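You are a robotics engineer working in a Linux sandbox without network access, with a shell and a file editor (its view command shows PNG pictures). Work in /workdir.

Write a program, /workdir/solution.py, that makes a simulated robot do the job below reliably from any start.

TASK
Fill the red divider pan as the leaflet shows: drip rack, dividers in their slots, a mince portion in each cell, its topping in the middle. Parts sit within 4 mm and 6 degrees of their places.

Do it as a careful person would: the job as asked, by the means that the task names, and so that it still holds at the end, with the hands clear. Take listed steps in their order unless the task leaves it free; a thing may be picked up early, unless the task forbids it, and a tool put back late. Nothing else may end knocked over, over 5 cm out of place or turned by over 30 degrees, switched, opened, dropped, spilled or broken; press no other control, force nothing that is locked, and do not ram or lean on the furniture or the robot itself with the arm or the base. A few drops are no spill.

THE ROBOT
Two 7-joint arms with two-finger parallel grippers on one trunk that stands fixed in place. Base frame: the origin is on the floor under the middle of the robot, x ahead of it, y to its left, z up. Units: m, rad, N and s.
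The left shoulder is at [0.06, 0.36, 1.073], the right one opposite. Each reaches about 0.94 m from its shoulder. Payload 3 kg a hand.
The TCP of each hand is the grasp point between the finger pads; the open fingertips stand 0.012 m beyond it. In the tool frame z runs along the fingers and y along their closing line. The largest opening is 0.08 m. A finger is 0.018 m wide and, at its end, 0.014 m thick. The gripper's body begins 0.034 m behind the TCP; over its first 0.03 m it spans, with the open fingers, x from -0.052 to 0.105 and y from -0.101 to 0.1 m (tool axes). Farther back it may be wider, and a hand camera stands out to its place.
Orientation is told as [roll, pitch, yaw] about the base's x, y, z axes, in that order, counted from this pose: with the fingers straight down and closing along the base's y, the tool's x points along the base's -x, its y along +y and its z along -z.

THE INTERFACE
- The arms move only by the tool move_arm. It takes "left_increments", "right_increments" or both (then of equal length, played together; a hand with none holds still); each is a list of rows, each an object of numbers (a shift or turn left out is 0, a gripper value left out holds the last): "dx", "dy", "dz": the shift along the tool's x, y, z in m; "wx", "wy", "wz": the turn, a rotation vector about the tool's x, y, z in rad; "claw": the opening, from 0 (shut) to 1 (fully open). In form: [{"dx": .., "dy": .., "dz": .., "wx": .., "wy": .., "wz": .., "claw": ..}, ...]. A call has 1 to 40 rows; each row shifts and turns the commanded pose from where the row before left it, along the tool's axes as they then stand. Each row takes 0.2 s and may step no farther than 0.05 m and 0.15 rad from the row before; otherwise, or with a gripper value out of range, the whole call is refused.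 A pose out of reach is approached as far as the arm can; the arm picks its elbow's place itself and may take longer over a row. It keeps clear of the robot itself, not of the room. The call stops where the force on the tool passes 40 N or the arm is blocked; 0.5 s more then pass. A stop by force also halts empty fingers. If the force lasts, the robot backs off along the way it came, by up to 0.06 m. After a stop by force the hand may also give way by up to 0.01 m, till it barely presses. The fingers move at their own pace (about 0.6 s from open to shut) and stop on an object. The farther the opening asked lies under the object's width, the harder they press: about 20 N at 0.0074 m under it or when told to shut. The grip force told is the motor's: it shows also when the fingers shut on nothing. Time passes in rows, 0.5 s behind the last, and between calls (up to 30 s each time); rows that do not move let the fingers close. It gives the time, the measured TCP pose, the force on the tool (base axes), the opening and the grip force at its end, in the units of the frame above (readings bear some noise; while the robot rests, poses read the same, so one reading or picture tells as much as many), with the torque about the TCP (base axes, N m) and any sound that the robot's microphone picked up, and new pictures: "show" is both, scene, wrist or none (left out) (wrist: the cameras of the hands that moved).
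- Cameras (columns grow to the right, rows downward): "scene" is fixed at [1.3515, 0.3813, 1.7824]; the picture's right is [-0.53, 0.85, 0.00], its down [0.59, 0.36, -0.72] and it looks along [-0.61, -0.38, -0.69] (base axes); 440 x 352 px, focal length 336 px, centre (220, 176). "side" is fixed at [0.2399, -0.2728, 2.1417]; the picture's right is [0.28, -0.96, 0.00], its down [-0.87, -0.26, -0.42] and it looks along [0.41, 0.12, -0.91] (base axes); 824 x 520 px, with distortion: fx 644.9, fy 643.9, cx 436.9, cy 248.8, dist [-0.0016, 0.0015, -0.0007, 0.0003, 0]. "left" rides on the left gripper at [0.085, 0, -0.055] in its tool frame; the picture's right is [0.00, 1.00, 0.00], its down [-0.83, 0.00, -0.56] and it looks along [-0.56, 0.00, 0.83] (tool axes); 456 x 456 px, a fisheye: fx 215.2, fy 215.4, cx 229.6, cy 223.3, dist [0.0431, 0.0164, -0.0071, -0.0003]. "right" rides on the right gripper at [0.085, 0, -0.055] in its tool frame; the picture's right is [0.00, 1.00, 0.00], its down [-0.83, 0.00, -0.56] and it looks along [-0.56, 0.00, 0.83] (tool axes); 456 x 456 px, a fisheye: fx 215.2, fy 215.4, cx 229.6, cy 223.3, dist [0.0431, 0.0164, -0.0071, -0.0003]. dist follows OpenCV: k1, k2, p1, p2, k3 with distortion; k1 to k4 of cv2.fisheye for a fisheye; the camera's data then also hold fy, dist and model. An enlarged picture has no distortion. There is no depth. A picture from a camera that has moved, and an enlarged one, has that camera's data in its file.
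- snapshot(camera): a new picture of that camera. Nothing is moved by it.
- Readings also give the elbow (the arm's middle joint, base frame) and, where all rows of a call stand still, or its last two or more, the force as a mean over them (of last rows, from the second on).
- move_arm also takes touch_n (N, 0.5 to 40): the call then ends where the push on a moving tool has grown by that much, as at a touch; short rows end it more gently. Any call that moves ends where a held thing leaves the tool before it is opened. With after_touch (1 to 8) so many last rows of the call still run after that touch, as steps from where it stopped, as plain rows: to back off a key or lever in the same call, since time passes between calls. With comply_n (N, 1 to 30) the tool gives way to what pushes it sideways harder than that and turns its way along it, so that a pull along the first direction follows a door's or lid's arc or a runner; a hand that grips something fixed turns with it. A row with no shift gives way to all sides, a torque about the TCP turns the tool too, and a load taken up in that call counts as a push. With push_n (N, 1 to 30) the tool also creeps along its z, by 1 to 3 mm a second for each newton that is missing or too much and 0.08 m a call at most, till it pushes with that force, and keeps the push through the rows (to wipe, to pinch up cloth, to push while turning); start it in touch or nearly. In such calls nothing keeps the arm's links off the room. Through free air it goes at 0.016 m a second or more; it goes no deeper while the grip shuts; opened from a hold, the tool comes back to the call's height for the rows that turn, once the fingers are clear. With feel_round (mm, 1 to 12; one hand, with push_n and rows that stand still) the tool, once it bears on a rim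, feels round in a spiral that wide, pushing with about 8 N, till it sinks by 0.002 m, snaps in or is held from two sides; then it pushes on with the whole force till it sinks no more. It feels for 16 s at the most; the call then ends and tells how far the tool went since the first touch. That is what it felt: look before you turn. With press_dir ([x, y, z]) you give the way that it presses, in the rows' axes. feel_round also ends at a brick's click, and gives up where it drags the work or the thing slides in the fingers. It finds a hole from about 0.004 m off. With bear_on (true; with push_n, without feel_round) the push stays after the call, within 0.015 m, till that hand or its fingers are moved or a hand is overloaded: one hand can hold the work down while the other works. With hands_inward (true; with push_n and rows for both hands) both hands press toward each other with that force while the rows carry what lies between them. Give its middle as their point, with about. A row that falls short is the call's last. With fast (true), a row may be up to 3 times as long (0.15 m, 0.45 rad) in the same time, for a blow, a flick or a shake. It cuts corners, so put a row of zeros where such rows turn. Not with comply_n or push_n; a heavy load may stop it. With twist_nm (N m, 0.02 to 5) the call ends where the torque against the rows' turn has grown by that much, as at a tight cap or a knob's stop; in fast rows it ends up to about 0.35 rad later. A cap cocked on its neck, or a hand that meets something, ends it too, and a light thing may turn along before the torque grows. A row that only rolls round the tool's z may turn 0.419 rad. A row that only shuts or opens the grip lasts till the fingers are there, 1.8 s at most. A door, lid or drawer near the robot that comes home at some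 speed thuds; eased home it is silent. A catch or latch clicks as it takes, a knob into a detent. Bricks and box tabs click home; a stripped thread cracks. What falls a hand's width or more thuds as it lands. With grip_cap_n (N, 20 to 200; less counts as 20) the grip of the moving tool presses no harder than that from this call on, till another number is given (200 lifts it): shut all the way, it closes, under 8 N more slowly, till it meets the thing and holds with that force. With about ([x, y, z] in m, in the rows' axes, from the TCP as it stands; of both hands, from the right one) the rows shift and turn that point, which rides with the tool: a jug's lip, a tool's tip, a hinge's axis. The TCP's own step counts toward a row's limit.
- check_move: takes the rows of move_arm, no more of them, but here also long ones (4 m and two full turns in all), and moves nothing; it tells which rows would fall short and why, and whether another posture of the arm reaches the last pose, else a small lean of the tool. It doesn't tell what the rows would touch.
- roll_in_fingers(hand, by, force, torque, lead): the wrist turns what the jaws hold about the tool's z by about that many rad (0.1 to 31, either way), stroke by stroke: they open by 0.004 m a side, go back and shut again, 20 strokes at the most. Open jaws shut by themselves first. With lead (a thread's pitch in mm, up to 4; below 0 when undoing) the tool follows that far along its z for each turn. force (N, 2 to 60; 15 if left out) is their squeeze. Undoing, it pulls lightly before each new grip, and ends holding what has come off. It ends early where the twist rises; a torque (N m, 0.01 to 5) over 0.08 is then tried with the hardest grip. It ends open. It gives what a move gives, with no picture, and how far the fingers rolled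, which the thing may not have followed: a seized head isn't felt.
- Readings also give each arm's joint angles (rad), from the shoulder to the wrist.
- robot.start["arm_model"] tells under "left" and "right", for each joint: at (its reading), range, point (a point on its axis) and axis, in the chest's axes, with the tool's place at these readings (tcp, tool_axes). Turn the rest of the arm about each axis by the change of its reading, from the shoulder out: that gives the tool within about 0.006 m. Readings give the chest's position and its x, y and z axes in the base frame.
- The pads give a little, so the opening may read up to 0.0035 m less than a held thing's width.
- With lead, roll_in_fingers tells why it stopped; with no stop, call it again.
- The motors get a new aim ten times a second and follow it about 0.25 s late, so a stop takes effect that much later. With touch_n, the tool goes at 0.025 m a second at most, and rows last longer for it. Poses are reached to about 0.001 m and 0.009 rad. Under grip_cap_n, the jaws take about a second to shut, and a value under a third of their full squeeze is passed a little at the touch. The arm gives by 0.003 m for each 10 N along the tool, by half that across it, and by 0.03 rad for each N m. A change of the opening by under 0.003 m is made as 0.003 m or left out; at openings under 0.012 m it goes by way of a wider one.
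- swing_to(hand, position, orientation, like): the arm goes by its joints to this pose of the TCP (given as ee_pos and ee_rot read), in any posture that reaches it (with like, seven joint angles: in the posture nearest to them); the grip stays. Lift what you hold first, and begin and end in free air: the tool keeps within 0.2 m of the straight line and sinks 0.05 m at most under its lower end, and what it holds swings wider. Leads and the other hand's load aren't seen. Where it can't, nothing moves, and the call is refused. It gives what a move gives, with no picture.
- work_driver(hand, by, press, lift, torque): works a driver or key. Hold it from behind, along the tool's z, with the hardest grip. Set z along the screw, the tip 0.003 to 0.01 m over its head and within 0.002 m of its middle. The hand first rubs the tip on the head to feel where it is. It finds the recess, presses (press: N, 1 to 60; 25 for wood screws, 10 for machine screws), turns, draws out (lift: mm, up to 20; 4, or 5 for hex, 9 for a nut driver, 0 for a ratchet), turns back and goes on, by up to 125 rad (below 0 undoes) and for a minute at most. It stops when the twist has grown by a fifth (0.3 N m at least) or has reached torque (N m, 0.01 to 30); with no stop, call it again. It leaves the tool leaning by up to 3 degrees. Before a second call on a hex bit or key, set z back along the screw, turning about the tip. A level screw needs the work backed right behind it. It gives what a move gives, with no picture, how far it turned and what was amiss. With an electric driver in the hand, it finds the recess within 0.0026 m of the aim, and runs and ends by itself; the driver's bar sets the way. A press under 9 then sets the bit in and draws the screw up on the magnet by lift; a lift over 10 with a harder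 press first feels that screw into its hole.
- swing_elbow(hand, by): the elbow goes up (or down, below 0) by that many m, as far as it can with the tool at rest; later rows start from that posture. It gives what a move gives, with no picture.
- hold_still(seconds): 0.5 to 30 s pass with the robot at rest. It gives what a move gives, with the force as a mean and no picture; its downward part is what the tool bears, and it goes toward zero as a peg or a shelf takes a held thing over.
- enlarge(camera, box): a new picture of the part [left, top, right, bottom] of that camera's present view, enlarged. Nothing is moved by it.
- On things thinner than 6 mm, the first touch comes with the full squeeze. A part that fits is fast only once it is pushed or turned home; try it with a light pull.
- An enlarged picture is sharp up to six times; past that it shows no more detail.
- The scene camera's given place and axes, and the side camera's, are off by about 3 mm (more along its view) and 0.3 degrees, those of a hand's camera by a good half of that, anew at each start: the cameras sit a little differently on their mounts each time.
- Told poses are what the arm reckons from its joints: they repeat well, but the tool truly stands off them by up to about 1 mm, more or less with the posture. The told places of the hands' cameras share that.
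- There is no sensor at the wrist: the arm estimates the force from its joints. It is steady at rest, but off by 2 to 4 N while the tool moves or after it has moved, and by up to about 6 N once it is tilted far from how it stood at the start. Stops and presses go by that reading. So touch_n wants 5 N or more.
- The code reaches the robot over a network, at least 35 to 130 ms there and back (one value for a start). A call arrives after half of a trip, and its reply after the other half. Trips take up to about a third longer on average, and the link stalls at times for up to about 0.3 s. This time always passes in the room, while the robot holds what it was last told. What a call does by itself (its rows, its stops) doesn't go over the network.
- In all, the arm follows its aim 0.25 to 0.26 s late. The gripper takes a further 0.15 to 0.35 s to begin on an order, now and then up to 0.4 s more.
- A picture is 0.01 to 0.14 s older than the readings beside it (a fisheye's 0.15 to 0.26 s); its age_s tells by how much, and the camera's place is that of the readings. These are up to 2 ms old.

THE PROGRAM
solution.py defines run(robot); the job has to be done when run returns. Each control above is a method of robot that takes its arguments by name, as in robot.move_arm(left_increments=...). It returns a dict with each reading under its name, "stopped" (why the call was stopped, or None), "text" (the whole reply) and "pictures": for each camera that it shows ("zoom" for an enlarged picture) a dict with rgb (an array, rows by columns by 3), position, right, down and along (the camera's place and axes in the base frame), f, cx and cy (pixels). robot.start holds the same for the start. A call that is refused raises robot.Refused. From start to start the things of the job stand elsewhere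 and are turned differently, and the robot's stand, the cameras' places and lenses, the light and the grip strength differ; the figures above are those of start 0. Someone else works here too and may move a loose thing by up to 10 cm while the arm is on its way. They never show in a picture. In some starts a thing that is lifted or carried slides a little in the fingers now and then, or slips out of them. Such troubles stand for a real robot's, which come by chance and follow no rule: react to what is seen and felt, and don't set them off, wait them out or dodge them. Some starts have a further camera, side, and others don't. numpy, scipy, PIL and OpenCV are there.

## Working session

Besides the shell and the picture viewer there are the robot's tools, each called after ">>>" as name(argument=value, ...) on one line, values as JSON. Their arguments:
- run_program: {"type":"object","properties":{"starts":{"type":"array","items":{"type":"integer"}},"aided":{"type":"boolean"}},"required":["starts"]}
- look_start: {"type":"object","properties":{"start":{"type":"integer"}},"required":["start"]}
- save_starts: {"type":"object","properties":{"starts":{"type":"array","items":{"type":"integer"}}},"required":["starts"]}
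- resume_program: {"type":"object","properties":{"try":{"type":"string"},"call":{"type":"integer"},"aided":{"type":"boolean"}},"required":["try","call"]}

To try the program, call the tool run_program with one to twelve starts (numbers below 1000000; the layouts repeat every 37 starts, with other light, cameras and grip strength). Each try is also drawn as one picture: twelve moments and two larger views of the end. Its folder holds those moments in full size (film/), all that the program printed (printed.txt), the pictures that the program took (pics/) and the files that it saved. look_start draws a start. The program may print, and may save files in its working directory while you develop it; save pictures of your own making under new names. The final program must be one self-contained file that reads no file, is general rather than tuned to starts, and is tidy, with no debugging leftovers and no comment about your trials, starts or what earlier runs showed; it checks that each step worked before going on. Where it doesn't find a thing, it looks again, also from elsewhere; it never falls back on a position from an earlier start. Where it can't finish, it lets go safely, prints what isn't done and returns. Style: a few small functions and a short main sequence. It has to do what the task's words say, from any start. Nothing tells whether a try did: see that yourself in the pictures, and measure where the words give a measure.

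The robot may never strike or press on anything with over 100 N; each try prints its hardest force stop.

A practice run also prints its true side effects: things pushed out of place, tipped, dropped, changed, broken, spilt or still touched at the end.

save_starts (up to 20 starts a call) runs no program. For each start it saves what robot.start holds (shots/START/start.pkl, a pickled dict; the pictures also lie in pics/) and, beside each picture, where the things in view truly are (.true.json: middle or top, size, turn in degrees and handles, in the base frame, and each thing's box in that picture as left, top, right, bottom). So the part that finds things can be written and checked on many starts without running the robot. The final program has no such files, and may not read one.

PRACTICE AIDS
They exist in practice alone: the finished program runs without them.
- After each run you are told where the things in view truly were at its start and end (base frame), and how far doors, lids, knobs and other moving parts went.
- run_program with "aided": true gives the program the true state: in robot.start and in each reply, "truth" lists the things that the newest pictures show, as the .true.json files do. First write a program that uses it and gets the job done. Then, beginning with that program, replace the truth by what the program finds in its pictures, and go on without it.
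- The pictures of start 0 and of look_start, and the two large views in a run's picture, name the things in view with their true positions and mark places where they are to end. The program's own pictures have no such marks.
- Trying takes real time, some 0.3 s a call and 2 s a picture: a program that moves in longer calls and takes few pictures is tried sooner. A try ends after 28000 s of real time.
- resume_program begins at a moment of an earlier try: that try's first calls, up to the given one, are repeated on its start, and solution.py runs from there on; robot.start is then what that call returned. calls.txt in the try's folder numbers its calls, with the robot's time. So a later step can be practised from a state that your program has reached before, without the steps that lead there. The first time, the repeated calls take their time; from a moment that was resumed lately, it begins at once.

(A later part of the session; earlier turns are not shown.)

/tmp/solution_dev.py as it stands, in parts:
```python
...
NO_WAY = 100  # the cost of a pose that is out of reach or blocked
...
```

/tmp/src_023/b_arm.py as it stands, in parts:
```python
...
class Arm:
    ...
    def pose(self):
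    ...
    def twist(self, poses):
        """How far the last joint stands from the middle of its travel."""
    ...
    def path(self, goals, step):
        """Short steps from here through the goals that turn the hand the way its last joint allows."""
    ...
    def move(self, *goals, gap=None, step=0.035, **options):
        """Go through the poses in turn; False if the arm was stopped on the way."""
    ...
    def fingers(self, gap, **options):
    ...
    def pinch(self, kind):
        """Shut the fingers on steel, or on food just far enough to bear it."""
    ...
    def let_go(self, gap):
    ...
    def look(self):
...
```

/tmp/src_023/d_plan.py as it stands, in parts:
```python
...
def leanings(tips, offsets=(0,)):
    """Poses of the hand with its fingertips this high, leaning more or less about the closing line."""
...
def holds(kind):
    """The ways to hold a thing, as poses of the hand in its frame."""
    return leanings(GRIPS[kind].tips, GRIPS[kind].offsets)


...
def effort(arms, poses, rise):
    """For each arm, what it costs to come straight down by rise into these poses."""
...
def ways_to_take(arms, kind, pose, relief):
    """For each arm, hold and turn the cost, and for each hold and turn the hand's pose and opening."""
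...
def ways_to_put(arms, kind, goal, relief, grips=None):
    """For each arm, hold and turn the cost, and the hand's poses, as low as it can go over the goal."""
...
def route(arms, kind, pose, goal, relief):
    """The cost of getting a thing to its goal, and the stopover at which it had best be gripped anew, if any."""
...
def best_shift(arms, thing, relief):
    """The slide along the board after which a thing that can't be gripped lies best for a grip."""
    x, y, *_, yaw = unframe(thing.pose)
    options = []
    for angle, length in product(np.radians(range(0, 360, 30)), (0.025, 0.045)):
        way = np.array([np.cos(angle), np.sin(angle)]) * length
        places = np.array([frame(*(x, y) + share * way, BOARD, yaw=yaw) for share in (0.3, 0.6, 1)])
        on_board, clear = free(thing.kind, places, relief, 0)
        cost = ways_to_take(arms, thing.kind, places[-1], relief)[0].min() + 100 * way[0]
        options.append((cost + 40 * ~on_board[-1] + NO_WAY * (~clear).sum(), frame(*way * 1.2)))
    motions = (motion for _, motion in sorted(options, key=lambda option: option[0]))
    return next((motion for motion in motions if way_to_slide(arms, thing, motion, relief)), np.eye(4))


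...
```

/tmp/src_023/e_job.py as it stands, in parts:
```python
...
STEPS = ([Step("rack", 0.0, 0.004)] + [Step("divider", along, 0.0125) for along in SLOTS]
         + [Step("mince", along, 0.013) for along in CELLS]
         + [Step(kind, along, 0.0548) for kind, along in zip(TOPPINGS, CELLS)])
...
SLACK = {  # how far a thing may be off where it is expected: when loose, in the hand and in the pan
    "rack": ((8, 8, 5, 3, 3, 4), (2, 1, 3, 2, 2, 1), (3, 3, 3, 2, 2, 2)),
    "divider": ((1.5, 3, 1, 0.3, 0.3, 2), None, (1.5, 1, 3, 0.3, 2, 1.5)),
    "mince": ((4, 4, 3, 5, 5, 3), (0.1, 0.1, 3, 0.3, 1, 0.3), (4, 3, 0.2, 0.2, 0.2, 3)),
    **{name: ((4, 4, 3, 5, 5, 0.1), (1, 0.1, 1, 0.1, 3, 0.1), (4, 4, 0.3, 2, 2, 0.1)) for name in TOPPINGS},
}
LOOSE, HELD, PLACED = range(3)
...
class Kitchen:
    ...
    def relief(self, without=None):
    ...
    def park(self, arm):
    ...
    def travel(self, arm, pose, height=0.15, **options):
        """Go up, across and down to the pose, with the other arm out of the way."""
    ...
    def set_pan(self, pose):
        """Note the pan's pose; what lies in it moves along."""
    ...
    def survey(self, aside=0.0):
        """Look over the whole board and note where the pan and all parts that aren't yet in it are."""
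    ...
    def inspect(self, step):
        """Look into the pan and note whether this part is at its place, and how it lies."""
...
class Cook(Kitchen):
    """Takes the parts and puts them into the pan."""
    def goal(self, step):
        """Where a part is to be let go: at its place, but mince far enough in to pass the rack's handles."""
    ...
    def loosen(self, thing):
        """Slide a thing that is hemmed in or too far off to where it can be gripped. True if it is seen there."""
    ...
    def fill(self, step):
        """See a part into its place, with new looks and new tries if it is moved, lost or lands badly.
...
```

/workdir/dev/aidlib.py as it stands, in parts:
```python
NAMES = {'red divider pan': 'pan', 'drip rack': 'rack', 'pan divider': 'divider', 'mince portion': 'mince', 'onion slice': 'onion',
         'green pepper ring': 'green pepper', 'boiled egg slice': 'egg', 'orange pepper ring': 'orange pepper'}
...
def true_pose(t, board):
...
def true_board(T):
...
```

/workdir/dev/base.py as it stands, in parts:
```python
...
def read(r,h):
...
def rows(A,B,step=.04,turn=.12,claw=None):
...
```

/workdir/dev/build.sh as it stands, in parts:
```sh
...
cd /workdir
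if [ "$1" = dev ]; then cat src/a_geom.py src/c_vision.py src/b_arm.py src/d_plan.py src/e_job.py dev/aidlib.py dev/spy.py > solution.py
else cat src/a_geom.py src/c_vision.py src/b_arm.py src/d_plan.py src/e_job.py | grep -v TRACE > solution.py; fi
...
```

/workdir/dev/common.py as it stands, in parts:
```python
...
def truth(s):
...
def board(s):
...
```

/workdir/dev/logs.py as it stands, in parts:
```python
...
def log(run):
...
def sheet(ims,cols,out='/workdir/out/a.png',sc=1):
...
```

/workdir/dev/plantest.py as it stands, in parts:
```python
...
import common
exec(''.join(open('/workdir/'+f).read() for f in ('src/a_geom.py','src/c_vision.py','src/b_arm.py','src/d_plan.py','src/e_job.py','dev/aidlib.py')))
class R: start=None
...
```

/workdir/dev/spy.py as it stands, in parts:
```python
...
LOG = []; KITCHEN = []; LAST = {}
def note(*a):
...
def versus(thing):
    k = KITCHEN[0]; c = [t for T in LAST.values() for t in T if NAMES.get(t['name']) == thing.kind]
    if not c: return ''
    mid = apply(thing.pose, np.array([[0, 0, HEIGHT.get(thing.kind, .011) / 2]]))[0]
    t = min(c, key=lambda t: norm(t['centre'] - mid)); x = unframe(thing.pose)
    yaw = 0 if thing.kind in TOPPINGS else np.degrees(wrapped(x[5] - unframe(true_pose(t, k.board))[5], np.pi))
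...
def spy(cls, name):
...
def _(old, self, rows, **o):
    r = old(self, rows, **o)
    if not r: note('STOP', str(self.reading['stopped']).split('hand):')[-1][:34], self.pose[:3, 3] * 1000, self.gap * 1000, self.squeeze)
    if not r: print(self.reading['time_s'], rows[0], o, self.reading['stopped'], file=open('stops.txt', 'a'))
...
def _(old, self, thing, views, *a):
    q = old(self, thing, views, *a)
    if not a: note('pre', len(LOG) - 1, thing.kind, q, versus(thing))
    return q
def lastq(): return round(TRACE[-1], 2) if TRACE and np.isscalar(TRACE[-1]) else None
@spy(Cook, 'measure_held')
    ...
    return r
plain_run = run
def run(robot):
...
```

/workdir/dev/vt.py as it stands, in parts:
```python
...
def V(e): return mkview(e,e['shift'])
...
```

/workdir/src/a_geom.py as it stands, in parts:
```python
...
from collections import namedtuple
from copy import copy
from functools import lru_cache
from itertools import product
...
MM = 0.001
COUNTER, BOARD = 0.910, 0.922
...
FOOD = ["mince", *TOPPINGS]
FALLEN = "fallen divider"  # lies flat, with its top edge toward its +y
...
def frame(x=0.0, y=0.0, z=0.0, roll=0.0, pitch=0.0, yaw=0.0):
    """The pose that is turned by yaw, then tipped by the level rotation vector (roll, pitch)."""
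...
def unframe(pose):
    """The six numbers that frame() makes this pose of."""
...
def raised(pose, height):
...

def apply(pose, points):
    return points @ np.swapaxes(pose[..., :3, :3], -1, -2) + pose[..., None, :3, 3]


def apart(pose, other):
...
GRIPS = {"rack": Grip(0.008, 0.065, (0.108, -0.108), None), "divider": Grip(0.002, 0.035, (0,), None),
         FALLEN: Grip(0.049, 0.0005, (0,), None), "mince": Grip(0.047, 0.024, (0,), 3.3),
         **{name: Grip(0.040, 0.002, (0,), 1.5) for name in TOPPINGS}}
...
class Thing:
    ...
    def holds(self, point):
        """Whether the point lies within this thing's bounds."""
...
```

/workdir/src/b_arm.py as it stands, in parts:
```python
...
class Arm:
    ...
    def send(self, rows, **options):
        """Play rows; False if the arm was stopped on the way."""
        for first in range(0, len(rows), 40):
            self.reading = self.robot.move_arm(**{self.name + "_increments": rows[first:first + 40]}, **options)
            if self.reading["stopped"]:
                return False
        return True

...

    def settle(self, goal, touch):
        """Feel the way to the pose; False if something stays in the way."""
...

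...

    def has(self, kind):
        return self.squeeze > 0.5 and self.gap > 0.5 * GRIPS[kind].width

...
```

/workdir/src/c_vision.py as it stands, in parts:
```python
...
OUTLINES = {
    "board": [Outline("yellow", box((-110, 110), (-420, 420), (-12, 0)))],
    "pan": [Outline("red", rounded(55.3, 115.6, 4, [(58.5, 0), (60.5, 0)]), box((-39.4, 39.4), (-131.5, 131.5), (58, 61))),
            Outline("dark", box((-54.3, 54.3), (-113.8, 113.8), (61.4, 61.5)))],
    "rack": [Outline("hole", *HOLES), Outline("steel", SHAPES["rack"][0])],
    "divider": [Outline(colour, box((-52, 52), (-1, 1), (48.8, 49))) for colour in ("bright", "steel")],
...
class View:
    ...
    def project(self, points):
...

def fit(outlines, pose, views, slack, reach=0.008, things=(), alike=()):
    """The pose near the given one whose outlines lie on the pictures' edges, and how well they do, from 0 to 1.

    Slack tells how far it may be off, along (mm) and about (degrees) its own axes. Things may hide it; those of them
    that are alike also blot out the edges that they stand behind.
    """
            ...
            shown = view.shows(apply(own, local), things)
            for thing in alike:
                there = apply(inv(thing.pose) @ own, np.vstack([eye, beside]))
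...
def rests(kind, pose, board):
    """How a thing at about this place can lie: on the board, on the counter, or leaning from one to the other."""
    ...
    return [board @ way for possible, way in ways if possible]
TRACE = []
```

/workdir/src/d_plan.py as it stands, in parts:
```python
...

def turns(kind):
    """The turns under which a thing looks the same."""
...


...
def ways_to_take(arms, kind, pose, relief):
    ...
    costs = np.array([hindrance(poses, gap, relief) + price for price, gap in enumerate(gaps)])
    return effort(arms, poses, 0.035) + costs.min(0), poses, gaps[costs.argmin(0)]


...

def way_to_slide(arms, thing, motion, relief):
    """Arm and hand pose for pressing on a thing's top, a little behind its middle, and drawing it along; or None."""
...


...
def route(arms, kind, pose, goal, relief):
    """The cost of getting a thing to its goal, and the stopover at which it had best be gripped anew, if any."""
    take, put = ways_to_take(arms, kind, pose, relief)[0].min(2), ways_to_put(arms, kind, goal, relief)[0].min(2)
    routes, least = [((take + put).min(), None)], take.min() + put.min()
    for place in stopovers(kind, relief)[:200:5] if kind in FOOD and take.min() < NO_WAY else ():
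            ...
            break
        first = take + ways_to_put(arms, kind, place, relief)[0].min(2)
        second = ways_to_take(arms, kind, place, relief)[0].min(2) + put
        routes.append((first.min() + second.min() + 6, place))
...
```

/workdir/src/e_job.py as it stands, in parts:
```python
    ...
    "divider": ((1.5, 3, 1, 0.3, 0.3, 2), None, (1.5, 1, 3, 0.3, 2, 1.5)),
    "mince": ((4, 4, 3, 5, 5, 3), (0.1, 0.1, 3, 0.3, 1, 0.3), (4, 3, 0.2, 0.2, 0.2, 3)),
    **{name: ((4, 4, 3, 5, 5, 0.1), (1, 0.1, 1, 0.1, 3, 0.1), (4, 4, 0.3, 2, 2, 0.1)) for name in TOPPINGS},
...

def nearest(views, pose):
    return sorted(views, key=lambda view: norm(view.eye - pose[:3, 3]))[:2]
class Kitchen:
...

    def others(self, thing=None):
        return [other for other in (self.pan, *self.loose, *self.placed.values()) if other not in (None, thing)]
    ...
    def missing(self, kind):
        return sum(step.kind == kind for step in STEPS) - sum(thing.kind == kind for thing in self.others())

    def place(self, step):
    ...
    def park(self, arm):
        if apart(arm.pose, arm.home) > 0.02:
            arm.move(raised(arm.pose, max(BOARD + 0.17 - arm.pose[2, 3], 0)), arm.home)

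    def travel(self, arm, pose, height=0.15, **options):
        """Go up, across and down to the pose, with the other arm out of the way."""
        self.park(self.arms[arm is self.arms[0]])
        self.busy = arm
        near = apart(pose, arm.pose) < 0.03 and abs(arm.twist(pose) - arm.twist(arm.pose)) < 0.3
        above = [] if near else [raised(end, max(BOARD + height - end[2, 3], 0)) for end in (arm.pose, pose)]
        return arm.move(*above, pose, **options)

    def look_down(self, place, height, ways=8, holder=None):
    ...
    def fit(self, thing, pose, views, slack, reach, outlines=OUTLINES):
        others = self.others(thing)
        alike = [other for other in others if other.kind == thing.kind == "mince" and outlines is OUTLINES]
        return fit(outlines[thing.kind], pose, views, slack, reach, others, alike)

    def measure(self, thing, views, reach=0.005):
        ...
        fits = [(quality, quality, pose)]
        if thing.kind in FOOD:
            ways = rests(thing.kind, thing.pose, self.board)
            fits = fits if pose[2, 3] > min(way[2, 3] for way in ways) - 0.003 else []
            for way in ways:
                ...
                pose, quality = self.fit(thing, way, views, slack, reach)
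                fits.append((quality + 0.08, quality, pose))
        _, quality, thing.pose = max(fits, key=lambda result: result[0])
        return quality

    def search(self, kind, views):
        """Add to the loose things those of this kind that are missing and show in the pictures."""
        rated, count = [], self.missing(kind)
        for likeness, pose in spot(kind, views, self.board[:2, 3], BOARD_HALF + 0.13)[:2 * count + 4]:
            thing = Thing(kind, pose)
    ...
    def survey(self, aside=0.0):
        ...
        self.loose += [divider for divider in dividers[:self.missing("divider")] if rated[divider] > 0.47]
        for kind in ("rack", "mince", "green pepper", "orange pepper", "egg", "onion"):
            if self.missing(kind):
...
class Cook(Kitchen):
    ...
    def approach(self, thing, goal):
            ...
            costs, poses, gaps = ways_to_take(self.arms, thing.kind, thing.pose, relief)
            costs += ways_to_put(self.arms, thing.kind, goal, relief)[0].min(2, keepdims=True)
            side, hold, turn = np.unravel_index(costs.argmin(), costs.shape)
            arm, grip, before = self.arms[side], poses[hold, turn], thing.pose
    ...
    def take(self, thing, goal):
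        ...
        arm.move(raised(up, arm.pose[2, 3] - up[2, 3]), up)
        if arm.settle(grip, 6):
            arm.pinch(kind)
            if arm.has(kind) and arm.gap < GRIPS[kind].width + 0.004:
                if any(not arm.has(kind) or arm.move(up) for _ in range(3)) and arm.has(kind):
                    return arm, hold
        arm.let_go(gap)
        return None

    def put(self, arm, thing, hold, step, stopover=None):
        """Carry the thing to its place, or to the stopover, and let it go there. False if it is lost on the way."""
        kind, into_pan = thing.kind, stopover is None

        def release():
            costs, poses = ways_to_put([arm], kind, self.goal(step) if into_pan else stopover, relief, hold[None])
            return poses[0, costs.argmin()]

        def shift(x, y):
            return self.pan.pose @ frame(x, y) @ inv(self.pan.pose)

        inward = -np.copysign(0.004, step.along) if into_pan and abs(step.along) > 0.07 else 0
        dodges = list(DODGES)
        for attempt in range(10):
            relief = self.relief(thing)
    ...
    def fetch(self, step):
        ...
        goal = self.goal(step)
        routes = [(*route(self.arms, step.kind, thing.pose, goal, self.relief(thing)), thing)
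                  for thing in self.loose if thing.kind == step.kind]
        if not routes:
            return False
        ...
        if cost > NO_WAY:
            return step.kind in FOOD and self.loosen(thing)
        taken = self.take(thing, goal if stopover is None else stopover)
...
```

```bash
cd /workdir; cat > /tmp/sub.py <<'E'
def sub(f,a,b):
    s=open(f).read(); assert s.count(a)==1,(f,a,s.count(a)); open(f,'w').write(s.replace(a,b))
A,B,C,D,J=('/workdir/src/%s.py'%n for n in ('a_geom','b_arm','c_vision','d_plan','e_job'))
E
cp /tmp/sub.py dev/sub.py; python - <<'E'
exec(open('dev/sub.py').read())
# arms
sub(B,'''        """Play rows; False if the arm was stopped on the way."""
        for first in range(0, len(rows), 40):
            self.reading = self.robot.move_arm(**{self.name + "_increments": rows[first:first + 40]}, **options)
            if self.reading["stopped"]:
''','''        """Play rows; False if the arm was stopped or fell short on the way."""
        for first in range(0, len(rows), 40):
            self.reading = self.robot.move_arm(**{self.name + "_increments": rows[first:first + 40]}, **options)
            if self.reading["stopped"] or self.name + " hand out of reach" in self.reading["text"]:
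''')
sub(B,'''    def settle(self, goal, touch):''','''    def hop(self, pose, height, **options):
        """Go up to that height, across and down to the pose; anew if the shoulder has wound up on the way."""
        for _ in range(2):
            near = apart(pose, self.pose) < 0.03 and abs(self.twist(pose) - self.twist(self.pose)) < 0.3
            arrived = self.move(*(at_least(end, height) for end in (self.pose, pose) if not near), pose, **options)
            joints, high = self.reading[self.name + "_joint angles"], at_least(self.pose, 0.22)
            if abs(joints[0]) < 1.6:
                break
            self.move(high)
            with suppress(self.robot.Refused):
                self.reading = self.robot.swing_to(
                    hand=self.name, position=high[:3, 3].tolist(), like=[0, 0, 0, joints[3], 0, *joints[5:]],
                    orientation=Rotation.from_matrix(high[:3, :3]).as_euler("xyz").tolist())
        return arrived

    def settle(self, goal, touch):''')
sub(A,'''def apply(pose, points):''','''def at_least(pose, height):
    """The pose, raised if it lies less than that height above the board."""
    return raised(pose, max(BOARD + height - pose[2, 3], 0))


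def apply(pose, points):''')
sub(A,'from copy import copy\n','from contextlib import suppress\nfrom copy import copy\n')
sub(J,'''        if apart(arm.pose, arm.home) > 0.02:
            arm.move(raised(arm.pose, max(BOARD + 0.17 - arm.pose[2, 3], 0)), arm.home)
''','''        return any(apart(arm.pose, arm.home) < 0.02 or arm.hop(arm.home, 0.17) for _ in range(3))
''')
sub(J,'''        """Go up, across and down to the pose, with the other arm out of the way."""
        self.park(self.arms[arm is self.arms[0]])
        self.busy = arm
        near = apart(pose, arm.pose) < 0.03 and abs(arm.twist(pose) - arm.twist(arm.pose)) < 0.3
        above = [] if near else [raised(end, max(BOARD + height - end[2, 3], 0)) for end in (arm.pose, pose)]
        return arm.move(*above, pose, **options)
''','''        """Go to the pose once the other arm is out of the way."""
        self.busy = arm
        return self.park(self.partner(arm)) and arm.hop(pose, height, **options)
''')
sub(J,'''    def others(self, thing=None):''','''    def partner(self, arm):
        return self.arms[arm is self.arms[0]]

    def others(self, thing=None):''')
# fallen divider
sub(J,'''        return sum(step.kind == kind for step in STEPS) - sum(thing.kind == kind for thing in self.others())
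''','''        """How many parts of this kind aren't accounted for."""
        kinds = ("divider", FALLEN) if "divider" in kind else (kind,)
        return sum(step.kind in kinds for step in STEPS) - sum(thing.kind in kinds for thing in self.others())
''')
sub(J,'''    "mince": ((4, 4, 3, 5, 5, 3),''','''    FALLEN: ((8, 8, 10, 12, 12, 8), None, None),
    "mince": ((4, 4, 3, 5, 5, 3),''')
sub(J,'''        if thing.kind in FOOD:
            ways = rests(thing.kind, thing.pose, self.board)
            fits = fits if''','''        if thing.kind in FOOD:
            ways = rests(thing.kind, thing.pose, self.board)
            fits = fits if''')
sub(J,'''        _, quality, thing.pose = max(fits, key=lambda result: result[0])
        return quality
''','''        elif thing.kind == FALLEN:
            fits = [(quality, quality, pose), self.fit(thing, pose @ frame(yaw=np.pi), views, SLACK[FALLEN][LOOSE], reach)]
            TRACE.append(fits)
        _, quality, thing.pose = max(fits, key=lambda result: result[0])
        return quality
''') if 0 else None
sub(J,'''        for kind in ("rack", "mince", "green pepper", "orange pepper", "egg", "onion"):''','''        for kind in ("rack", "mince", "green pepper", "orange pepper", "egg", "onion", FALLEN):''')
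sub(D,'''    return leanings(GRIPS[kind].tips, GRIPS[kind].offsets)''','''    return leanings(GRIPS[kind].tips, GRIPS[kind].offsets)[:1 if kind == FALLEN else None]''')
sub(D,'''    for angle, length in product(np.radians(range(0, 360, 30)), (0.025, 0.045)):''','''    lengths = (0.025, 0.045) if thing.kind in FOOD else (0.035, 0.06, 0.085)
    for angle, length in product(np.radians(range(0, 360, 30)), lengths):''')
E
cat dev/plantest.py
```

```text
import sys,time; sys.path.insert(0,'/workdir/dev')
import common
exec(''.join(open('/workdir/'+f).read() for f in ('src/a_geom.py','src/c_vision.py','src/b_arm.py','src/d_plan.py','src/e_job.py','dev/aidlib.py')))
class R: start=None
for s in (map(int,sys.argv[1:]) if sys.argv[1:] else range(37)):
    k=Cook(R); T=common.truth(s); k.board=true_board(T); things=[Thing(NAMES[t['name']],true_pose(t,k.board)) for t in T if t['name'] in NAMES]
    k.set_pan([t for t in things if t.kind=='pan'][0].pose); k.loose=[t for t in things if t.kind!='pan']; o=f'{s:2d}'; t0=time.time()
    for step in STEPS:
        o+=' '+step.kind[0]+':'
        for leg in range(5):
            goal=k.goal(step); routes=[(*route(k.arms,step.kind,t.pose,goal,k.relief(t)),t) for t in k.loose if t.kind==step.kind]
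            if not routes: o+='none'; k.placed[step]=Thing(step.kind,goal); break
            cost,stop,th=min(routes,key=lambda o:o[0]+20*apart(o[2].pose,goal)); rel=k.relief(th)
            if cost>NO_WAY:
                m=best_shift(k.arms,th,rel); o+=f'SLIDE{(m[:2,3]/MM).round()}'
                x,y,*_,yaw=unframe(th.pose); th.pose=rests(th.kind,frame(x+m[0,3]*.8,y+m[1,3]*.8,yaw=yaw),k.board)[0]; continue
            costs,poses,gaps=ways_to_take(k.arms,th.kind,th.pose,rel); costs+=ways_to_put(k.arms,th.kind,goal if stop is None else stop,rel)[0].min(2,keepdims=True)
            a,h,t=np.unravel_index(costs.argmin(),costs.shape)
            o+=f'{"LR"[a]}{abs(np.degrees(unframe(holds(th.kind)[h])[4])):.0f}'+(f'({costs.min():.0f})' if costs.min()>14 else '')
            if step.kind in ENTRIES:
                hold=holds(th.kind)[h]; c,P=ways_to_put([k.arms[a]],th.kind,goal,rel,hold[None]); W=np.array(way_down(k.arms[a],th.kind,hold,P[0,c.argmin()],np.eye(4),rel))
                c=effort([k.arms[a]],W,0)[0]+hindrance(W,GRIPS[th.kind].width,rel); o+='#%d'%c.max() if c.max()>20 else ''
            if stop is None:
                th.pose=goal; k.loose.remove(th); k.placed[step]=th
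                if step.kind=='mince':
                    for d in ((3,0),(-3,0),(0,3),(0,-3)):
                        th.pose=goal@frame(*np.array(d)*MM); o+='' if way_to_slide(k.arms,th,k.place(step)@inv(th.pose),k.relief(th)) else '!'
                    th.pose=goal
                break
            th.pose=stop
        else: k.placed[step]=Thing(step.kind,goal); o+="FAIL"
    print(o,f'{time.time()-t0:.0f}s',flush=True)
```

```bash
cd /workdir; cat > /tmp/a.py <<'E'
import sys,time; sys.path.insert(0,'/workdir/dev')
import common
exec(''.join(open('/workdir/'+f).read() for f in ('src/a_geom.py','src/c_vision.py','src/b_arm.py','src/d_plan.py','src/e_job.py','dev/aidlib.py')))
class R: start=None
for s in range(37):
    k=Cook(R); T=common.truth(s); k.board=true_board(T); things=[Thing(NAMES[t['name']],true_pose(t,k.board)) for t in T if t['name'] in NAMES]
    k.set_pan([t for t in things if t.kind=='pan'][0].pose); k.loose=[t for t in things if t.kind not in('pan','rack')]
    k.placed[STEPS[0]]=Thing('rack',k.goal(STEPS[0])); rel=k.relief()
    o=f'{s:2d} board {k.board[:2,3].round(2)} pan {k.pan.pose[:2,3].round(2)} {np.degrees(unframe(k.pan.pose)[5]):.0f}'
    for step in STEPS[1:4]:
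        c=ways_to_put(k.arms,'divider',k.goal(step),rel)[0].min(2)
        o+=f' | L {c[0,0]:.0f} {c[0,1]:.0f} {c[0,3]:.0f} R {c[1,0]:.0f}'
    print(o)
E
python /tmp/a.py
```

```text
 0 board [0.72 0.11] pan [0.74 0.14] 0 | L 0 0 2 R 132 | L 0 1 2 R 118 | L 0 1 2 R 109
 1 board [0.72 0.06] pan [0.68 0.07] 1 | L 0 0 1 R 104 | L 0 0 2 R 1 | L 0 0 2 R 0
 2 board [0.66 0.06] pan [0.69 0.08] 0 | L 0 0 2 R 107 | L 0 0 2 R 2 | L 0 0 2 R 0
 3 board [0.76 0.06] pan [0.79 0.08] 0 | L 1 1 2 R 137 | L 103 1 2 R 124 | L 107 2 2 R 114
 4 board [0.56 0.06] pan [0.57 0.03] 88 | L 0 0 1 R 0 | L 0 0 1 R 0 | L 0 0 1 R 0
 5 board [0.72 0.16] pan [0.74 0.18] 0 | L 0 0 2 R 150 | L 0 0 2 R 131 | L 0 1 2 R 117
 6 board [0.6  0.03] pan [0.62 0.06] 0 | L 0 0 2 R 0 | L 0 0 2 R 0 | L 0 0 2 R 0
 7 board [0.72 0.21] pan [0.71 0.24] 60 | L 0 0 2 R 128 | L 0 0 2 R 135 | L 0 0 2 R 145
 8 board [0.76 0.06] pan [0.79 0.08] 0 | L 1 1 2 R 137 | L 103 1 2 R 124 | L 107 2 2 R 114
 9 board [0.72 0.16] pan [0.72 0.2 ] -88 | L 0 0 1 R 152 | L 0 0 2 R 129 | L 0 0 2 R 113
10 board [0.72 0.01] pan [0.74 0.04] 0 | L 0 1 2 R 110 | L 0 0 2 R 104 | L 3 0 2 R 1
11 board [0.72 0.01] pan [0.74 0.04] 0 | L 0 1 2 R 110 | L 0 0 2 R 104 | L 3 0 2 R 1
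12 board [0.62 0.06] pan [0.64 0.08] 0 | L 0 0 2 R 1 | L 0 0 2 R 0 | L 0 0 2 R 0
13 board [0.76 0.22] pan [0.78 0.25] 0 | L 0 1 2 R 201 | L 0 1 2 R 173 | L 0 1 2 R 150
14 board [0.76 0.06] pan [0.82 0.11] -2 | L 103 1 2 R 159 | L 105 1 2 R 140 | L 109 3 2 R 126
15 board [0.76 0.21] pan [0.77 0.19] -85 | L 104 103 3 R 175 | L 0 0 2 R 144 | L 0 0 1 R 122
16 board [0.56 0.06] pan [0.59 0.02] -81 | L 0 0 1 R 0 | L 0 0 1 R 0 | L 0 0 1 R 0
17 board [0.76 0.11] pan [0.79 0.14] 0 | L 0 1 2 R 154 | L 1 1 2 R 136 | L 103 1 2 R 123
18 board [0.72 0.21] pan [0.74 0.24] 0 | L 0 0 2 R 172 | L 0 0 2 R 148 | L 0 0 2 R 130
19 board [0.71 0.2 ] pan [0.74 0.23] 1 | L 0 0 2 R 165 | L 0 0 2 R 142 | L 0 0 2 R 126
20 board [0.72 0.06] pan [0.74 0.08] 0 | L 0 1 2 R 119 | L 0 1 2 R 109 | L 1 0 2 R 104
21 board [0.76 0.06] pan [0.77 0.04] -86 | L 113 109 107 R 127 | L 2 101 102 R 109 | L 0 0 3 R 1
22 board [0.71 0.23] pan [0.73 0.25] 1 | L 0 0 2 R 177 | L 0 0 2 R 152 | L 0 0 2 R 132
23 board [0.72 0.11] pan [0.74 0.14] 0 | L 0 0 2 R 132 | L 0 1 2 R 118 | L 0 1 2 R 109
24 board [0.76 0.16] pan [0.79 0.18] 0 | L 0 1 2 R 175 | L 0 1 2 R 152 | L 1 1 2 R 135
25 board [0.56 0.06] pan [0.59 0.08] 0 | L 0 0 2 R 0 | L 0 0 2 R 0 | L 0 0 2 R 0
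26 board [0.75 0.11] pan [0.78 0.14] 0 | L 0 1 2 R 149 | L 0 1 2 R 131 | L 1 1 2 R 119
27 board [0.72 0.21] pan [0.74 0.24] 0 | L 0 0 2 R 172 | L 0 0 2 R 148 | L 0 0 2 R 130
28 board [0.62 0.01] pan [0.64 0.04] 0 | L 0 0 2 R 0 | L 0 0 2 R 0 | L 0 0 2 R 0
29 board [0.72 0.01] pan [0.74 0.04] 0 | L 0 1 2 R 110 | L 0 0 2 R 104 | L 3 0 2 R 1
30 board [0.72 0.02] pan [0.75 0.04] 0 | L 0 1 2 R 113 | L 1 0 2 R 106 | L 103 1 2 R 2
31 board [0.66 0.11] pan [0.68 0.14] 60 | L 0 0 2 R 2 | L 0 0 2 R 105 | L 0 0 2 R 110
32 board [0.66 0.08] pan [0.74 0.05] -10 | L 0 1 2 R 114 | L 0 1 2 R 105 | L 1 1 2 R 1
33 board [0.62 0.06] pan [0.64 0.08] 0 | L 0 0 2 R 1 | L 0 0 2 R 0 | L 0 0 2 R 0
34 board [0.61 0.22] pan [0.63 0.25] -1 | L 0 0 2 R 133 | L 0 0 2 R 116 | L 0 0 1 R 106
35 board [0.72 0.11] pan [0.74 0.14] 0 | L 0 0 2 R 132 | L 0 1 2 R 118 | L 0 1 2 R 109
36 board [0.66 0.21] pan [0.69 0.24] 0 | L 0 0 2 R 149 | L 0 0 2 R 129 | L 0 0 2 R 114
```

```bash
cd /workdir; python - <<'E'
exec(open('dev/sub.py').read())
sub(J,'''                fits.append((quality + 0.08, quality, pose))
        _, quality, thing.pose = max(fits, key=lambda result: result[0])
        return quality
''','''                fits.append((quality + 0.08, quality, pose))
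        elif thing.kind == FALLEN:  # it tapers, so turned the wrong way round it would seem to slant
            turned = [self.fit(thing, pose @ turn, views, SLACK[FALLEN][LOOSE], 0.004) for turn in turns(FALLEN)]
            TRACE.append(turned)
            fits = [(pose[2, 2], quality, levelled(pose)) for pose, quality in turned]
        _, quality, thing.pose = max(fits, key=lambda result: result[0])
        return quality
''')
sub(C,'''TRACE = []''','''

def levelled(pose):
    """The pose of a thin thing, laid flat on the board or the counter if it lies that low."""
    x, y, z, *_, yaw = unframe(pose)
    return next((frame(x, y, level, yaw=yaw) for level in (BOARD, COUNTER) if abs(z - level) < 0.003), pose)
TRACE = []''')
sub(D,'''    return effort(arms, poses, 0.035) + costs.min(0), poses, gaps[costs.argmin(0)]
''','''    propped = kind == FALLEN and pose[2, 2] < 1
    return effort(arms, poses, 0.035) + costs.min(0) + NO_WAY * propped, poses, gaps[costs.argmin(0)]
''')
sub(D,'''def way_to_slide(''','''def onward(arms, kind, goal, relief):
    """For each arm and hold, what it costs to put a thing at the goal. A fallen divider has to be upended first."""
    if kind == FALLEN:
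        return 30 + ways_to_put(arms, "divider", goal, relief, UPENDED[None])[0].min(2)
    return ways_to_put(arms, kind, goal, relief)[0].min(2)


def way_to_slide(''')
sub(D,'''def turns(kind):''','''UPENDED = holds("divider")[1]  # the hold in which a fallen divider ends
BY_END = frame(0.042, 0, 0.0245, pitch=np.pi / 2, yaw=np.pi)  # the other hand's hold on it meanwhile


def turns(kind):''')
sub(D,'''    take, put = ways_to_take(arms, kind, pose, relief)[0].min(2), ways_to_put(arms, kind, goal, relief)[0].min(2)
''','''    take, put = ways_to_take(arms, kind, pose, relief)[0].min(2), onward(arms, kind, goal, relief)
''')
sub(D,'''        first = take + ways_to_put(arms, kind, place, relief)[0].min(2)
''','''        first = take + onward(arms, kind, place, relief)
''')
sub(J,'''            costs += ways_to_put(self.arms, thing.kind, goal, relief)[0].min(2, keepdims=True)
''','''            costs += onward(self.arms, thing.kind, goal, relief)[..., None]
''')
sub(J,'''        if arm.settle(grip, 6):
            arm.pinch(kind)
            if arm.has(kind) and arm.gap < GRIPS[kind].width + 0.004:
                if any(not arm.has(kind) or arm.move(up) for _ in range(3)) and arm.has(kind):
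                    return arm, hold
        arm.let_go(gap)
        return None
''','''        if arm.settle(grip, 6):
            if kind == FALLEN:  # so thin that the fingertips have to touch the board
                arm.move(raised(arm.pose, -0.004), touch_n=6, step=0.0005)
            arm.pinch(kind)
            if arm.has(kind) and arm.gap < GRIPS[kind].width + 0.004:
                if any(not arm.has(kind) or arm.move(up) for _ in range(3)) and arm.has(kind):
                    return self.upend(arm, thing) if kind == FALLEN else (arm, hold)
        arm.let_go(gap)
        return None

    def upend(self, arm, thing):
        """Pass a divider held by its edges to the other hand and take it back by its top. Gives arm and hold, or None."""
        other, top = self.partner(arm), np.sign(arm.pose[:3, 1] @ thing.pose[:3, 1])
        meeting = frame(0.66, 0, 1.12, roll=-arm.side * np.pi / 4, yaw=-arm.side * np.pi / 2)
        flat = meeting @ frame(z=-0.0115, roll=-top * np.pi / 2) @ frame(z=-0.0245)
        passed = (self.travel(arm, meeting) and other.take_from(arm, flat @ BY_END)
                  and other.move(meeting @ inv(UPENDED) @ BY_END) and arm.take_from(other, meeting))
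        if passed and self.park(other):
            thing.kind = "divider"
            return arm, UPENDED
        return None
''')
sub(B,'''    def has(self, kind):''','''    def take_from(self, other, grip):
        """Take over a divider from the other hand, which then draws back. False if that fails."""
        if self.move(grip @ frame(z=0.06), gap=0.024) and self.settle(grip, 8):
            self.pinch("divider")
            if self.has("divider") and self.gap < 0.005:
                other.fingers(other.gap + 0.016)
                return other.move(other.pose @ frame(z=0.06))
        return False

    def has(self, kind):''')
sub(J,'''        routes = [(*route(self.arms, step.kind, thing.pose, goal, self.relief(thing)), thing)
                  for thing in self.loose if thing.kind == step.kind]
''','''        routes = [(*route(self.arms, thing.kind, thing.pose, goal, self.relief(thing)), thing)
                  for thing in self.loose if thing.kind in alike(step.kind)]
''')
sub(J,'''            return step.kind in FOOD and self.loosen(thing)''','''            return thing.kind in (*FOOD, FALLEN) and self.loosen(thing)''')
sub(J,'''        kinds = ("divider", FALLEN) if "divider" in kind else (kind,)
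        return sum(step.kind in kinds for step in STEPS) - sum(thing.kind in kinds for thing in self.others())
''','''        kinds = alike(kind)
        return sum(step.kind in kinds for step in STEPS) - sum(thing.kind in kinds for thing in self.others())
''')
sub(J,'''def nearest(views, pose):''','''def alike(kind):
    return ("divider", FALLEN) if "divider" in kind else (kind,)


def nearest(views, pose):''')
sub(J,'''        alike = [other for other in others if other.kind == thing.kind == "mince" and outlines is OUTLINES]
        return fit(outlines[thing.kind], pose, views, slack, reach, others, alike)''','''        twins = [other for other in others if other.kind == thing.kind == "mince" and outlines is OUTLINES]
        return fit(outlines[thing.kind], pose, views, slack, reach, others, twins)''')
s=open(C).read().replace('things=(), alike=()','things=(), twins=()').replace('that are alike also blot','that are its twins also blot').replace('for thing in alike:','for thing in twins:'); open(C,'w').write(s)
S='dev/spy.py'
sub(S,"if NAMES.get(t['name']) == thing.kind]\n    if not c","if NAMES.get(t['name']) in alike(thing.kind)]\n    if not c")
sub(S,"HEIGHT.get(thing.kind, .011) / 2]]))[0]\n","HEIGHT.get(thing.kind, .002 if thing.kind == FALLEN else .011) / 2]]))[0]\n")
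sub(S,"""    if not a: note('pre', len(LOG) - 1, thing.kind, q, versus(thing))
""","""    if not a: note('pre', len(LOG) - 1, thing.kind, q, versus(thing))
    if not a and thing.kind == FALLEN: note('   ways', *[(round(q, 2), np.degrees(unframe(P)[3:]).round().tolist(), round(P[2, 3] / MM, 1)) for P, q in TRACE[-1]])
""")
sub(S,"note('STOP', str(self.reading['stopped']).split('hand):')[-1][:34],","note('STOP', str(self.reading['stopped'] or [v for k, v in self.reading.items() if 'reach' in k]).split('hand):')[-1][:34 if self.reading['stopped'] else 150],")
sub(S,"plain_run = run","""@spy(Arm, 'take_from')
def _(old, self, other, grip):
    r = old(self, other, grip); self.look()
    note('TAKE_FROM', len(LOG) - 1, r, self.name, self.reading['left_joint angles'], self.reading['right_joint angles'], self.reading[self.name + '_wrist_force'], versus(Thing('divider', grip @ inv(BY_END if grip[0, 3] != 0.66 else UPENDED))))
    return r
@spy(Arm, 'hop')
def _(old, self, *a, **k):
    t = self.reading['time_s']; r = old(self, *a, **k); j = self.reading[self.name + '_joint angles']
    if abs(j[0]) > 1.2 or not r: note('HOP', r, self.name, j)
    return r
plain_run = run""")
E
cat > dev/resume_div.py <<'E'
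def run(robot):
    cook = Cook(robot); cook.now = 'divider'
    cook.board = frame(*BOARD_AT, BOARD)
    for arm in cook.arms: arm.mount_errors = []
    cook.survey(); cook.survey()
    for step in STEPS[:4]:
        cook.inspect(step)
    cook.survey()
    for step in STEPS[1:4]:
        note('FILL', step.along, cook.fill(step))
    for arm in cook.arms: cook.park(arm)
E
grep -n "" runs/023_start67/calls.txt | sed -n 88,112p | tr '\n' ' '; echo; grep -n "" runs/023_start69/calls.txt | sed -n 85,105p | tr '\n' ' '; echo;  sed -n 45,65p runs/023_start66/calls.txt | tr '\n' ' '; echo; sed -n 70,95p runs/023_start63/calls.txt | tr '\n' ' '
```

```text
88:88 241.1 s move_arm 89:89 244.7 s move_arm 90:90 246.3 s move_arm 91:91 248.9 s move_arm 92:92 250.5 s move_arm 93:93 253.5 s move_arm 94:94 255.2 s move_arm 95:95 262.0 s move_arm 96:96 266.0 s move_arm 97:97 267.6 s move_arm 98:98 278.9 s move_arm 99:99 280.5 s move_arm 100:100 284.1 s move_arm 101:101 285.7 s move_arm 102:102 288.2 s move_arm 103:103 289.8 s move_arm 104:104 293.1 s move_arm 105:105 295.5 s move_arm 106:106 302.2 s move_arm 107:107 306.0 s move_arm 108:108 307.6 s move_arm 109:109 322.2 s move_arm 110:110 323.9 s move_arm 111:111 327.7 s move_arm 112:112 329.3 s move_arm 
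85:85 204.9 s move_arm 86:86 216.4 s move_arm 87:87 217.9 s move_arm 88:88 221.8 s move_arm 89:89 223.4 s move_arm 90:90 225.9 s move_arm 91:91 227.5 s move_arm 92:92 229.9 s move_arm 93:93 231.4 s move_arm 94:94 234.3 s move_arm 95:95 235.9 s move_arm 96:96 246.5 s move_arm 97:97 248.1 s move_arm 98:98 252.0 s move_arm 99:99 253.6 s move_arm 100:100 255.8 s move_arm 101:101 257.4 s move_arm 102:102 259.9 s move_arm 103:103 261.5 s move_arm 104:104 264.2 s move_arm 105:105 265.7 s move_arm 
45 129.4 s move_arm 46 130.9 s move_arm 47 137.4 s move_arm 48 141.2 s move_arm 49 142.7 s move_arm 50 154.5 s move_arm 51 156.1 s move_arm 52 160.0 s move_arm 53 161.5 s move_arm 54 164.0 s move_arm 55 165.5 s move_arm 56 168.2 s move_arm 57 169.7 s move_arm 58 176.2 s move_arm 59 180.2 s move_arm 60 181.7 s move_arm 61 194.0 s move_arm 62 195.5 s move_arm 63 199.0 s move_arm 64 200.6 s move_arm 65 203.0 s move_arm 
70 207.2 s move_arm 71 208.7 s move_arm 72 219.7 s move_arm 73 221.2 s move_arm 74 224.9 s move_arm 75 226.5 s move_arm 76 228.8 s move_arm 77 230.3 s move_arm 78 236.9 s move_arm 79 242.2 s move_arm 80 243.8 s move_arm 81 246.5 s move_arm 82 248.1 s move_arm 83 258.9 s move_arm 84 260.5 s move_arm 85 263.9 s move_arm 86 265.5 s move_arm 87 267.9 s move_arm 88 269.5 s move_arm 89 272.3 s move_arm 90 273.8 s move_arm 91 279.1 s move_arm 92 282.9 s move_arm 93 284.5 s move_arm 94 294.6 s move_arm 95 299.4 s move_arm 
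```

```bash
cd /workdir; for s in 63 66 67 69; do echo $s; awk -v t=$(grep LOST runs/023_start$s/notes.txt | tail -1 | cut -d' ' -f1) '$2>t-1 && $2<t+9' runs/023_start$s/calls.txt | tr '\n' ' '; echo; done
cat > dev/rdiv.sh <<'E'
#!/bin/bash
# dev/rdiv.sh x y : build a resume program for the divider steps
cd /workdir
cat src/a_geom.py src/c_vision.py src/b_arm.py src/d_plan.py src/e_job.py > solution.py
echo -e "\n\nBOARD_AT = ($1, $2)" >> solution.py
cat ${3:-dev/resume_div.py} dev/aidlib.py dev/spy.py >> solution.py
python -c "import solution" && rm -rf __pycache__
E
chmod +x dev/rdiv.sh; dev/rdiv.sh 0.7235 0.02
```

```text
63
60 177.8 s move_arm 61 183.4 s move_arm 62 184.9 s move_arm 
66
38 110.8 s move_arm 39 116.0 s move_arm 40 117.5 s move_arm 
67
75 193.7 s move_arm 76 199.8 s move_arm 77 201.4 s move_arm 
69
74 178.4 s move_arm 75 179.3 s move_arm 76 184.5 s move_arm 77 186.0 s move_arm 
```

>>> resume_program(try="023_start67", call=75, aided=true)

```text
start 67: the program ran to its end; ended at 462 s after 83 calls; force stops 0; side effects: none; picture: runs/026_start67/film.png
truly, at the start (base frame, m): red divider pan middle [0.747, 0.044, 0.953], turned -90.0 degrees; drip rack middle [0.771, 0.319, 0.964], turned -90.0 degrees; pan divider middle [0.679, 0.373, 0.946], turned -90.0 degrees; pan divider middle [0.679, 0.238, 0.946], turned -90.0 degrees; pan divider middle [0.636, 0.308, 0.946], turned -90.0 degrees; mince portion middle [0.772, -0.143, 0.943], turned -88.0 degrees; onion slice middle [0.704, -0.287, 0.927], turned 44.0 degrees; mince portion middle [0.772, -0.219, 0.943], turned -93.0 degrees; green pepper ring middle [0.618, 0.061, 0.927], turned -21.0 degrees; mince portion middle [0.651, -0.379, 0.943], turned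 13.0 degrees; boiled egg slice middle [0.596, -0.21, 0.922], turned -59.0 degrees; mince portion middle [0.817, -0.32, 0.943], turned -137.0 degrees; orange pepper ring middle [0.642, -0.132, 0.927], turned 161.0 degrees; trivet middle [0.675, -0.58, 0.919], turned -85.0 degrees; long yellow board middle [0.722, 0.019, 0.922], turned -90.0 degrees
truly, at the end (base frame, m): red divider pan middle [0.747, 0.041, 0.953], turned -91.0 degrees; drip rack middle [0.748, 0.04, 0.968], turned -90.0 degrees; pan divider middle [0.747, -0.014, 0.959], turned 179.0 degrees; pan divider middle [0.749, 0.095, 0.959], turned -1.0 degrees; pan divider middle [0.748, 0.041, 0.959], turned -1.0 degrees; mince portion middle [0.772, -0.143, 0.943], turned -88.0 degrees; onion slice middle [0.704, -0.288, 0.927], turned 44.0 degrees; mince portion middle [0.772, -0.219, 0.943], turned -93.0 degrees; green pepper ring middle [0.618, 0.061, 0.927], turned -21.0 degrees; mince portion middle [0.651, -0.379, 0.943], turned 13.0 degrees; boiled egg slice middle [0.596, -0.21, 0.922], turned -59.0 degrees; mince portion middle [0.817, -0.32, 0.943], turned -137.0 degrees; orange pepper ring middle [0.642, -0.132, 0.927], turned 161.0 degrees; trivet middle [0.675, -0.58, 0.919], turned -85.0 degrees
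```

```bash
cd /workdir; d=$(ls -d runs/* | tail -1); echo $d; cut -c1-260 $d/notes.txt; tail -5 $d/printed.txt
```

```text
runs/026_start67
219 SURVEY 3 missing ['rack']
219    fallen divider err[1.0, -1.5, -2.4] tilt 10/102 yaw 0.2
219    fallen divider err[175.4, 298.7, -6.0] tilt 0/102 yaw 68.1
219    fallen divider err[156.1, -374.0, -36.0] tilt 0/0 yaw -5.9
266 SURVEY 7 missing ['rack', 'divider', 'divider', 'divider']
266    green pepper err[-0.5, -0.1, 1.2] tilt 28/0 yaw 0.0
266    fallen divider err[1.2, -0.4, 1.0] tilt 12/102 yaw 0.1
266    fallen divider err[164.5, 296.4, -6.0] tilt 0/102 yaw 66.5
288 PUT 8 rack 0 0.74 [1.2, -0.5, -2.5] [-0.0, 0.0, 0.0] true [1.0, -1.0, 0.0] 0 0
291 PUT 9 divider 54 0.93 [1.1, -0.3, -2.4] [0.0, -0.0, -0.0] true [2.0, -0.5, 0.0] 0 0
295 PUT 10 divider 0 0.92 [0.2, -0.4, -1.5] [0.0, -0.0, 0.0] true [1.0, -1.0, 0.0] 0 0
299 BAD 11 divider -54 0.17 unseen true [1.0, 53.5, 0.0] 0 0
303 HOP True left [-1.41, 0.81, 1.799, 1.955, -0.967, 1.213, -2.51]
333 SURVEY 15 missing []
333    fallen divider err[-0.3, -1.4, -1.3] tilt 10/102 yaw -0.1
333 FILL 0.05 True
333 FILL 0.0 True
362 pre 16 fallen divider 0.89 err[0.9, -1.8, -0.4] tilt 11/102 yaw 0.5
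362    ways (np.float64(0.89), [-2.0, 11.0, 120.0], np.float64(927.6)) (np.float64(0.89), [-7.0, 14.0, -61.0], np.float64(929.1))
362 SLIDE fallen divider [21.0, 36.37]
391 pre 18 fallen divider 0.92 err[-0.2, 1.1, 0.0] tilt 0/90 yaw 0.5
391    ways (np.float64(0.92), [-0.0, 0.0, -63.0], np.float64(921.5)) (np.float64(0.91), [0.0, -2.0, 118.0], np.float64(921.2))
396 STOP  the force on the tool changed by  [748.9, 278.0, 934.2] 64.8 0.1
398 pinch left 47.8 39.9 lean [-0.0, -0.0, -62.0]
410 pinch right 1.9 39.6 lean [45.0, -0.0, 0.0]
414 TAKE_FROM 19 True right [-0.291, 0.269, 0.702, 1.721, 0.668, 0.998, -1.52] [0.14, 0.246, 0.223, 1.721, 0.812, 1.031, -0.037] [0.7, 0.7, 2.6] err[6.2, -11.9, 11.6] tilt 46/89 yaw 86.8
423 pinch left 1.4 39.5 lean [-45.0, -0.0, -90.0]
427 TAKE_FROM 20 True left [-0.204, 0.367, 0.707, 1.721, 0.628, 0.876, -1.494] [0.037, 0.202, 0.29, 1.625, 0.569, 1.178, -1.438] [1.5, 0.7, 2.3] err[1.0, 3.0, 0.0] tilt 55/55 yaw 0.0
440 held 21 None [-0.0, 0.0, -0.0] [0.0, 0.0, -0.0] err[0.9, 0.1, 1.8] tilt 0/0 yaw -0.2
440 pan True 0.76 [0.75, 1.3] err[1.3, -0.7, 0.0] tilt 0/0 yaw -0.4
455 PUT 22 divider -54 0.92 [1.1, -0.1, -0.3] [-0.0, -0.0, 0.0] true [1.0, -0.5, 0.0] 0 0
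455 FILL -0.05 True
462 cpu 73.53 228
```

```bash
cd /workdir; cat > /tmp/a.py <<'E'
exec(open('dev/vt.py').read())
L=log('026_start67'); ims=[]
for k in (17,18):
    e=L[k]; v=V(e); t=[t for t in e['truth'] if NAMES.get(t['name'])=='divider' and t['tilt']>45][0]; print(t)
    P=frame(*t['centre'][:2],BOARD+.002,yaw=np.radians(t['yaw']))
    xs=np.arange(-65,65,.15)*MM; ys=np.arange(35,-35,-.15)*MM
    g=np.stack(np.broadcast_arrays(xs[None],ys[:,None],0),-1)
    im=cv2.remap(e['pic']['rgb'],v.project(apply(P,g.reshape(-1,3)).reshape(g.shape)),None,cv2.INTER_CUBIC)
    for x in (-52,-50,50,52): cv2.line(im,(int((x+65)/.15),0),(int((x+65)/.15),60),(255,0,0),1); cv2.line(im,(int((x+65)/.15),410),(int((x+65)/.15),470),(255,0,0),1)
    ims.append(im)
sheet(ims,1)
E
python /tmp/a.py
```

```text
{'name': 'pan divider', 'centre': [0.749, 0.277, 0.923], 'size': [0.104, 0.002, 0.049], 'yaw': -63.0, 'tilt': 90, 'foot_top_z': [0.922, 0.924]}
{'name': 'pan divider', 'centre': [0.749, 0.277, 0.923], 'size': [0.104, 0.002, 0.049], 'yaw': -63.0, 'tilt': 90, 'foot_top_z': [0.922, 0.924]}
```

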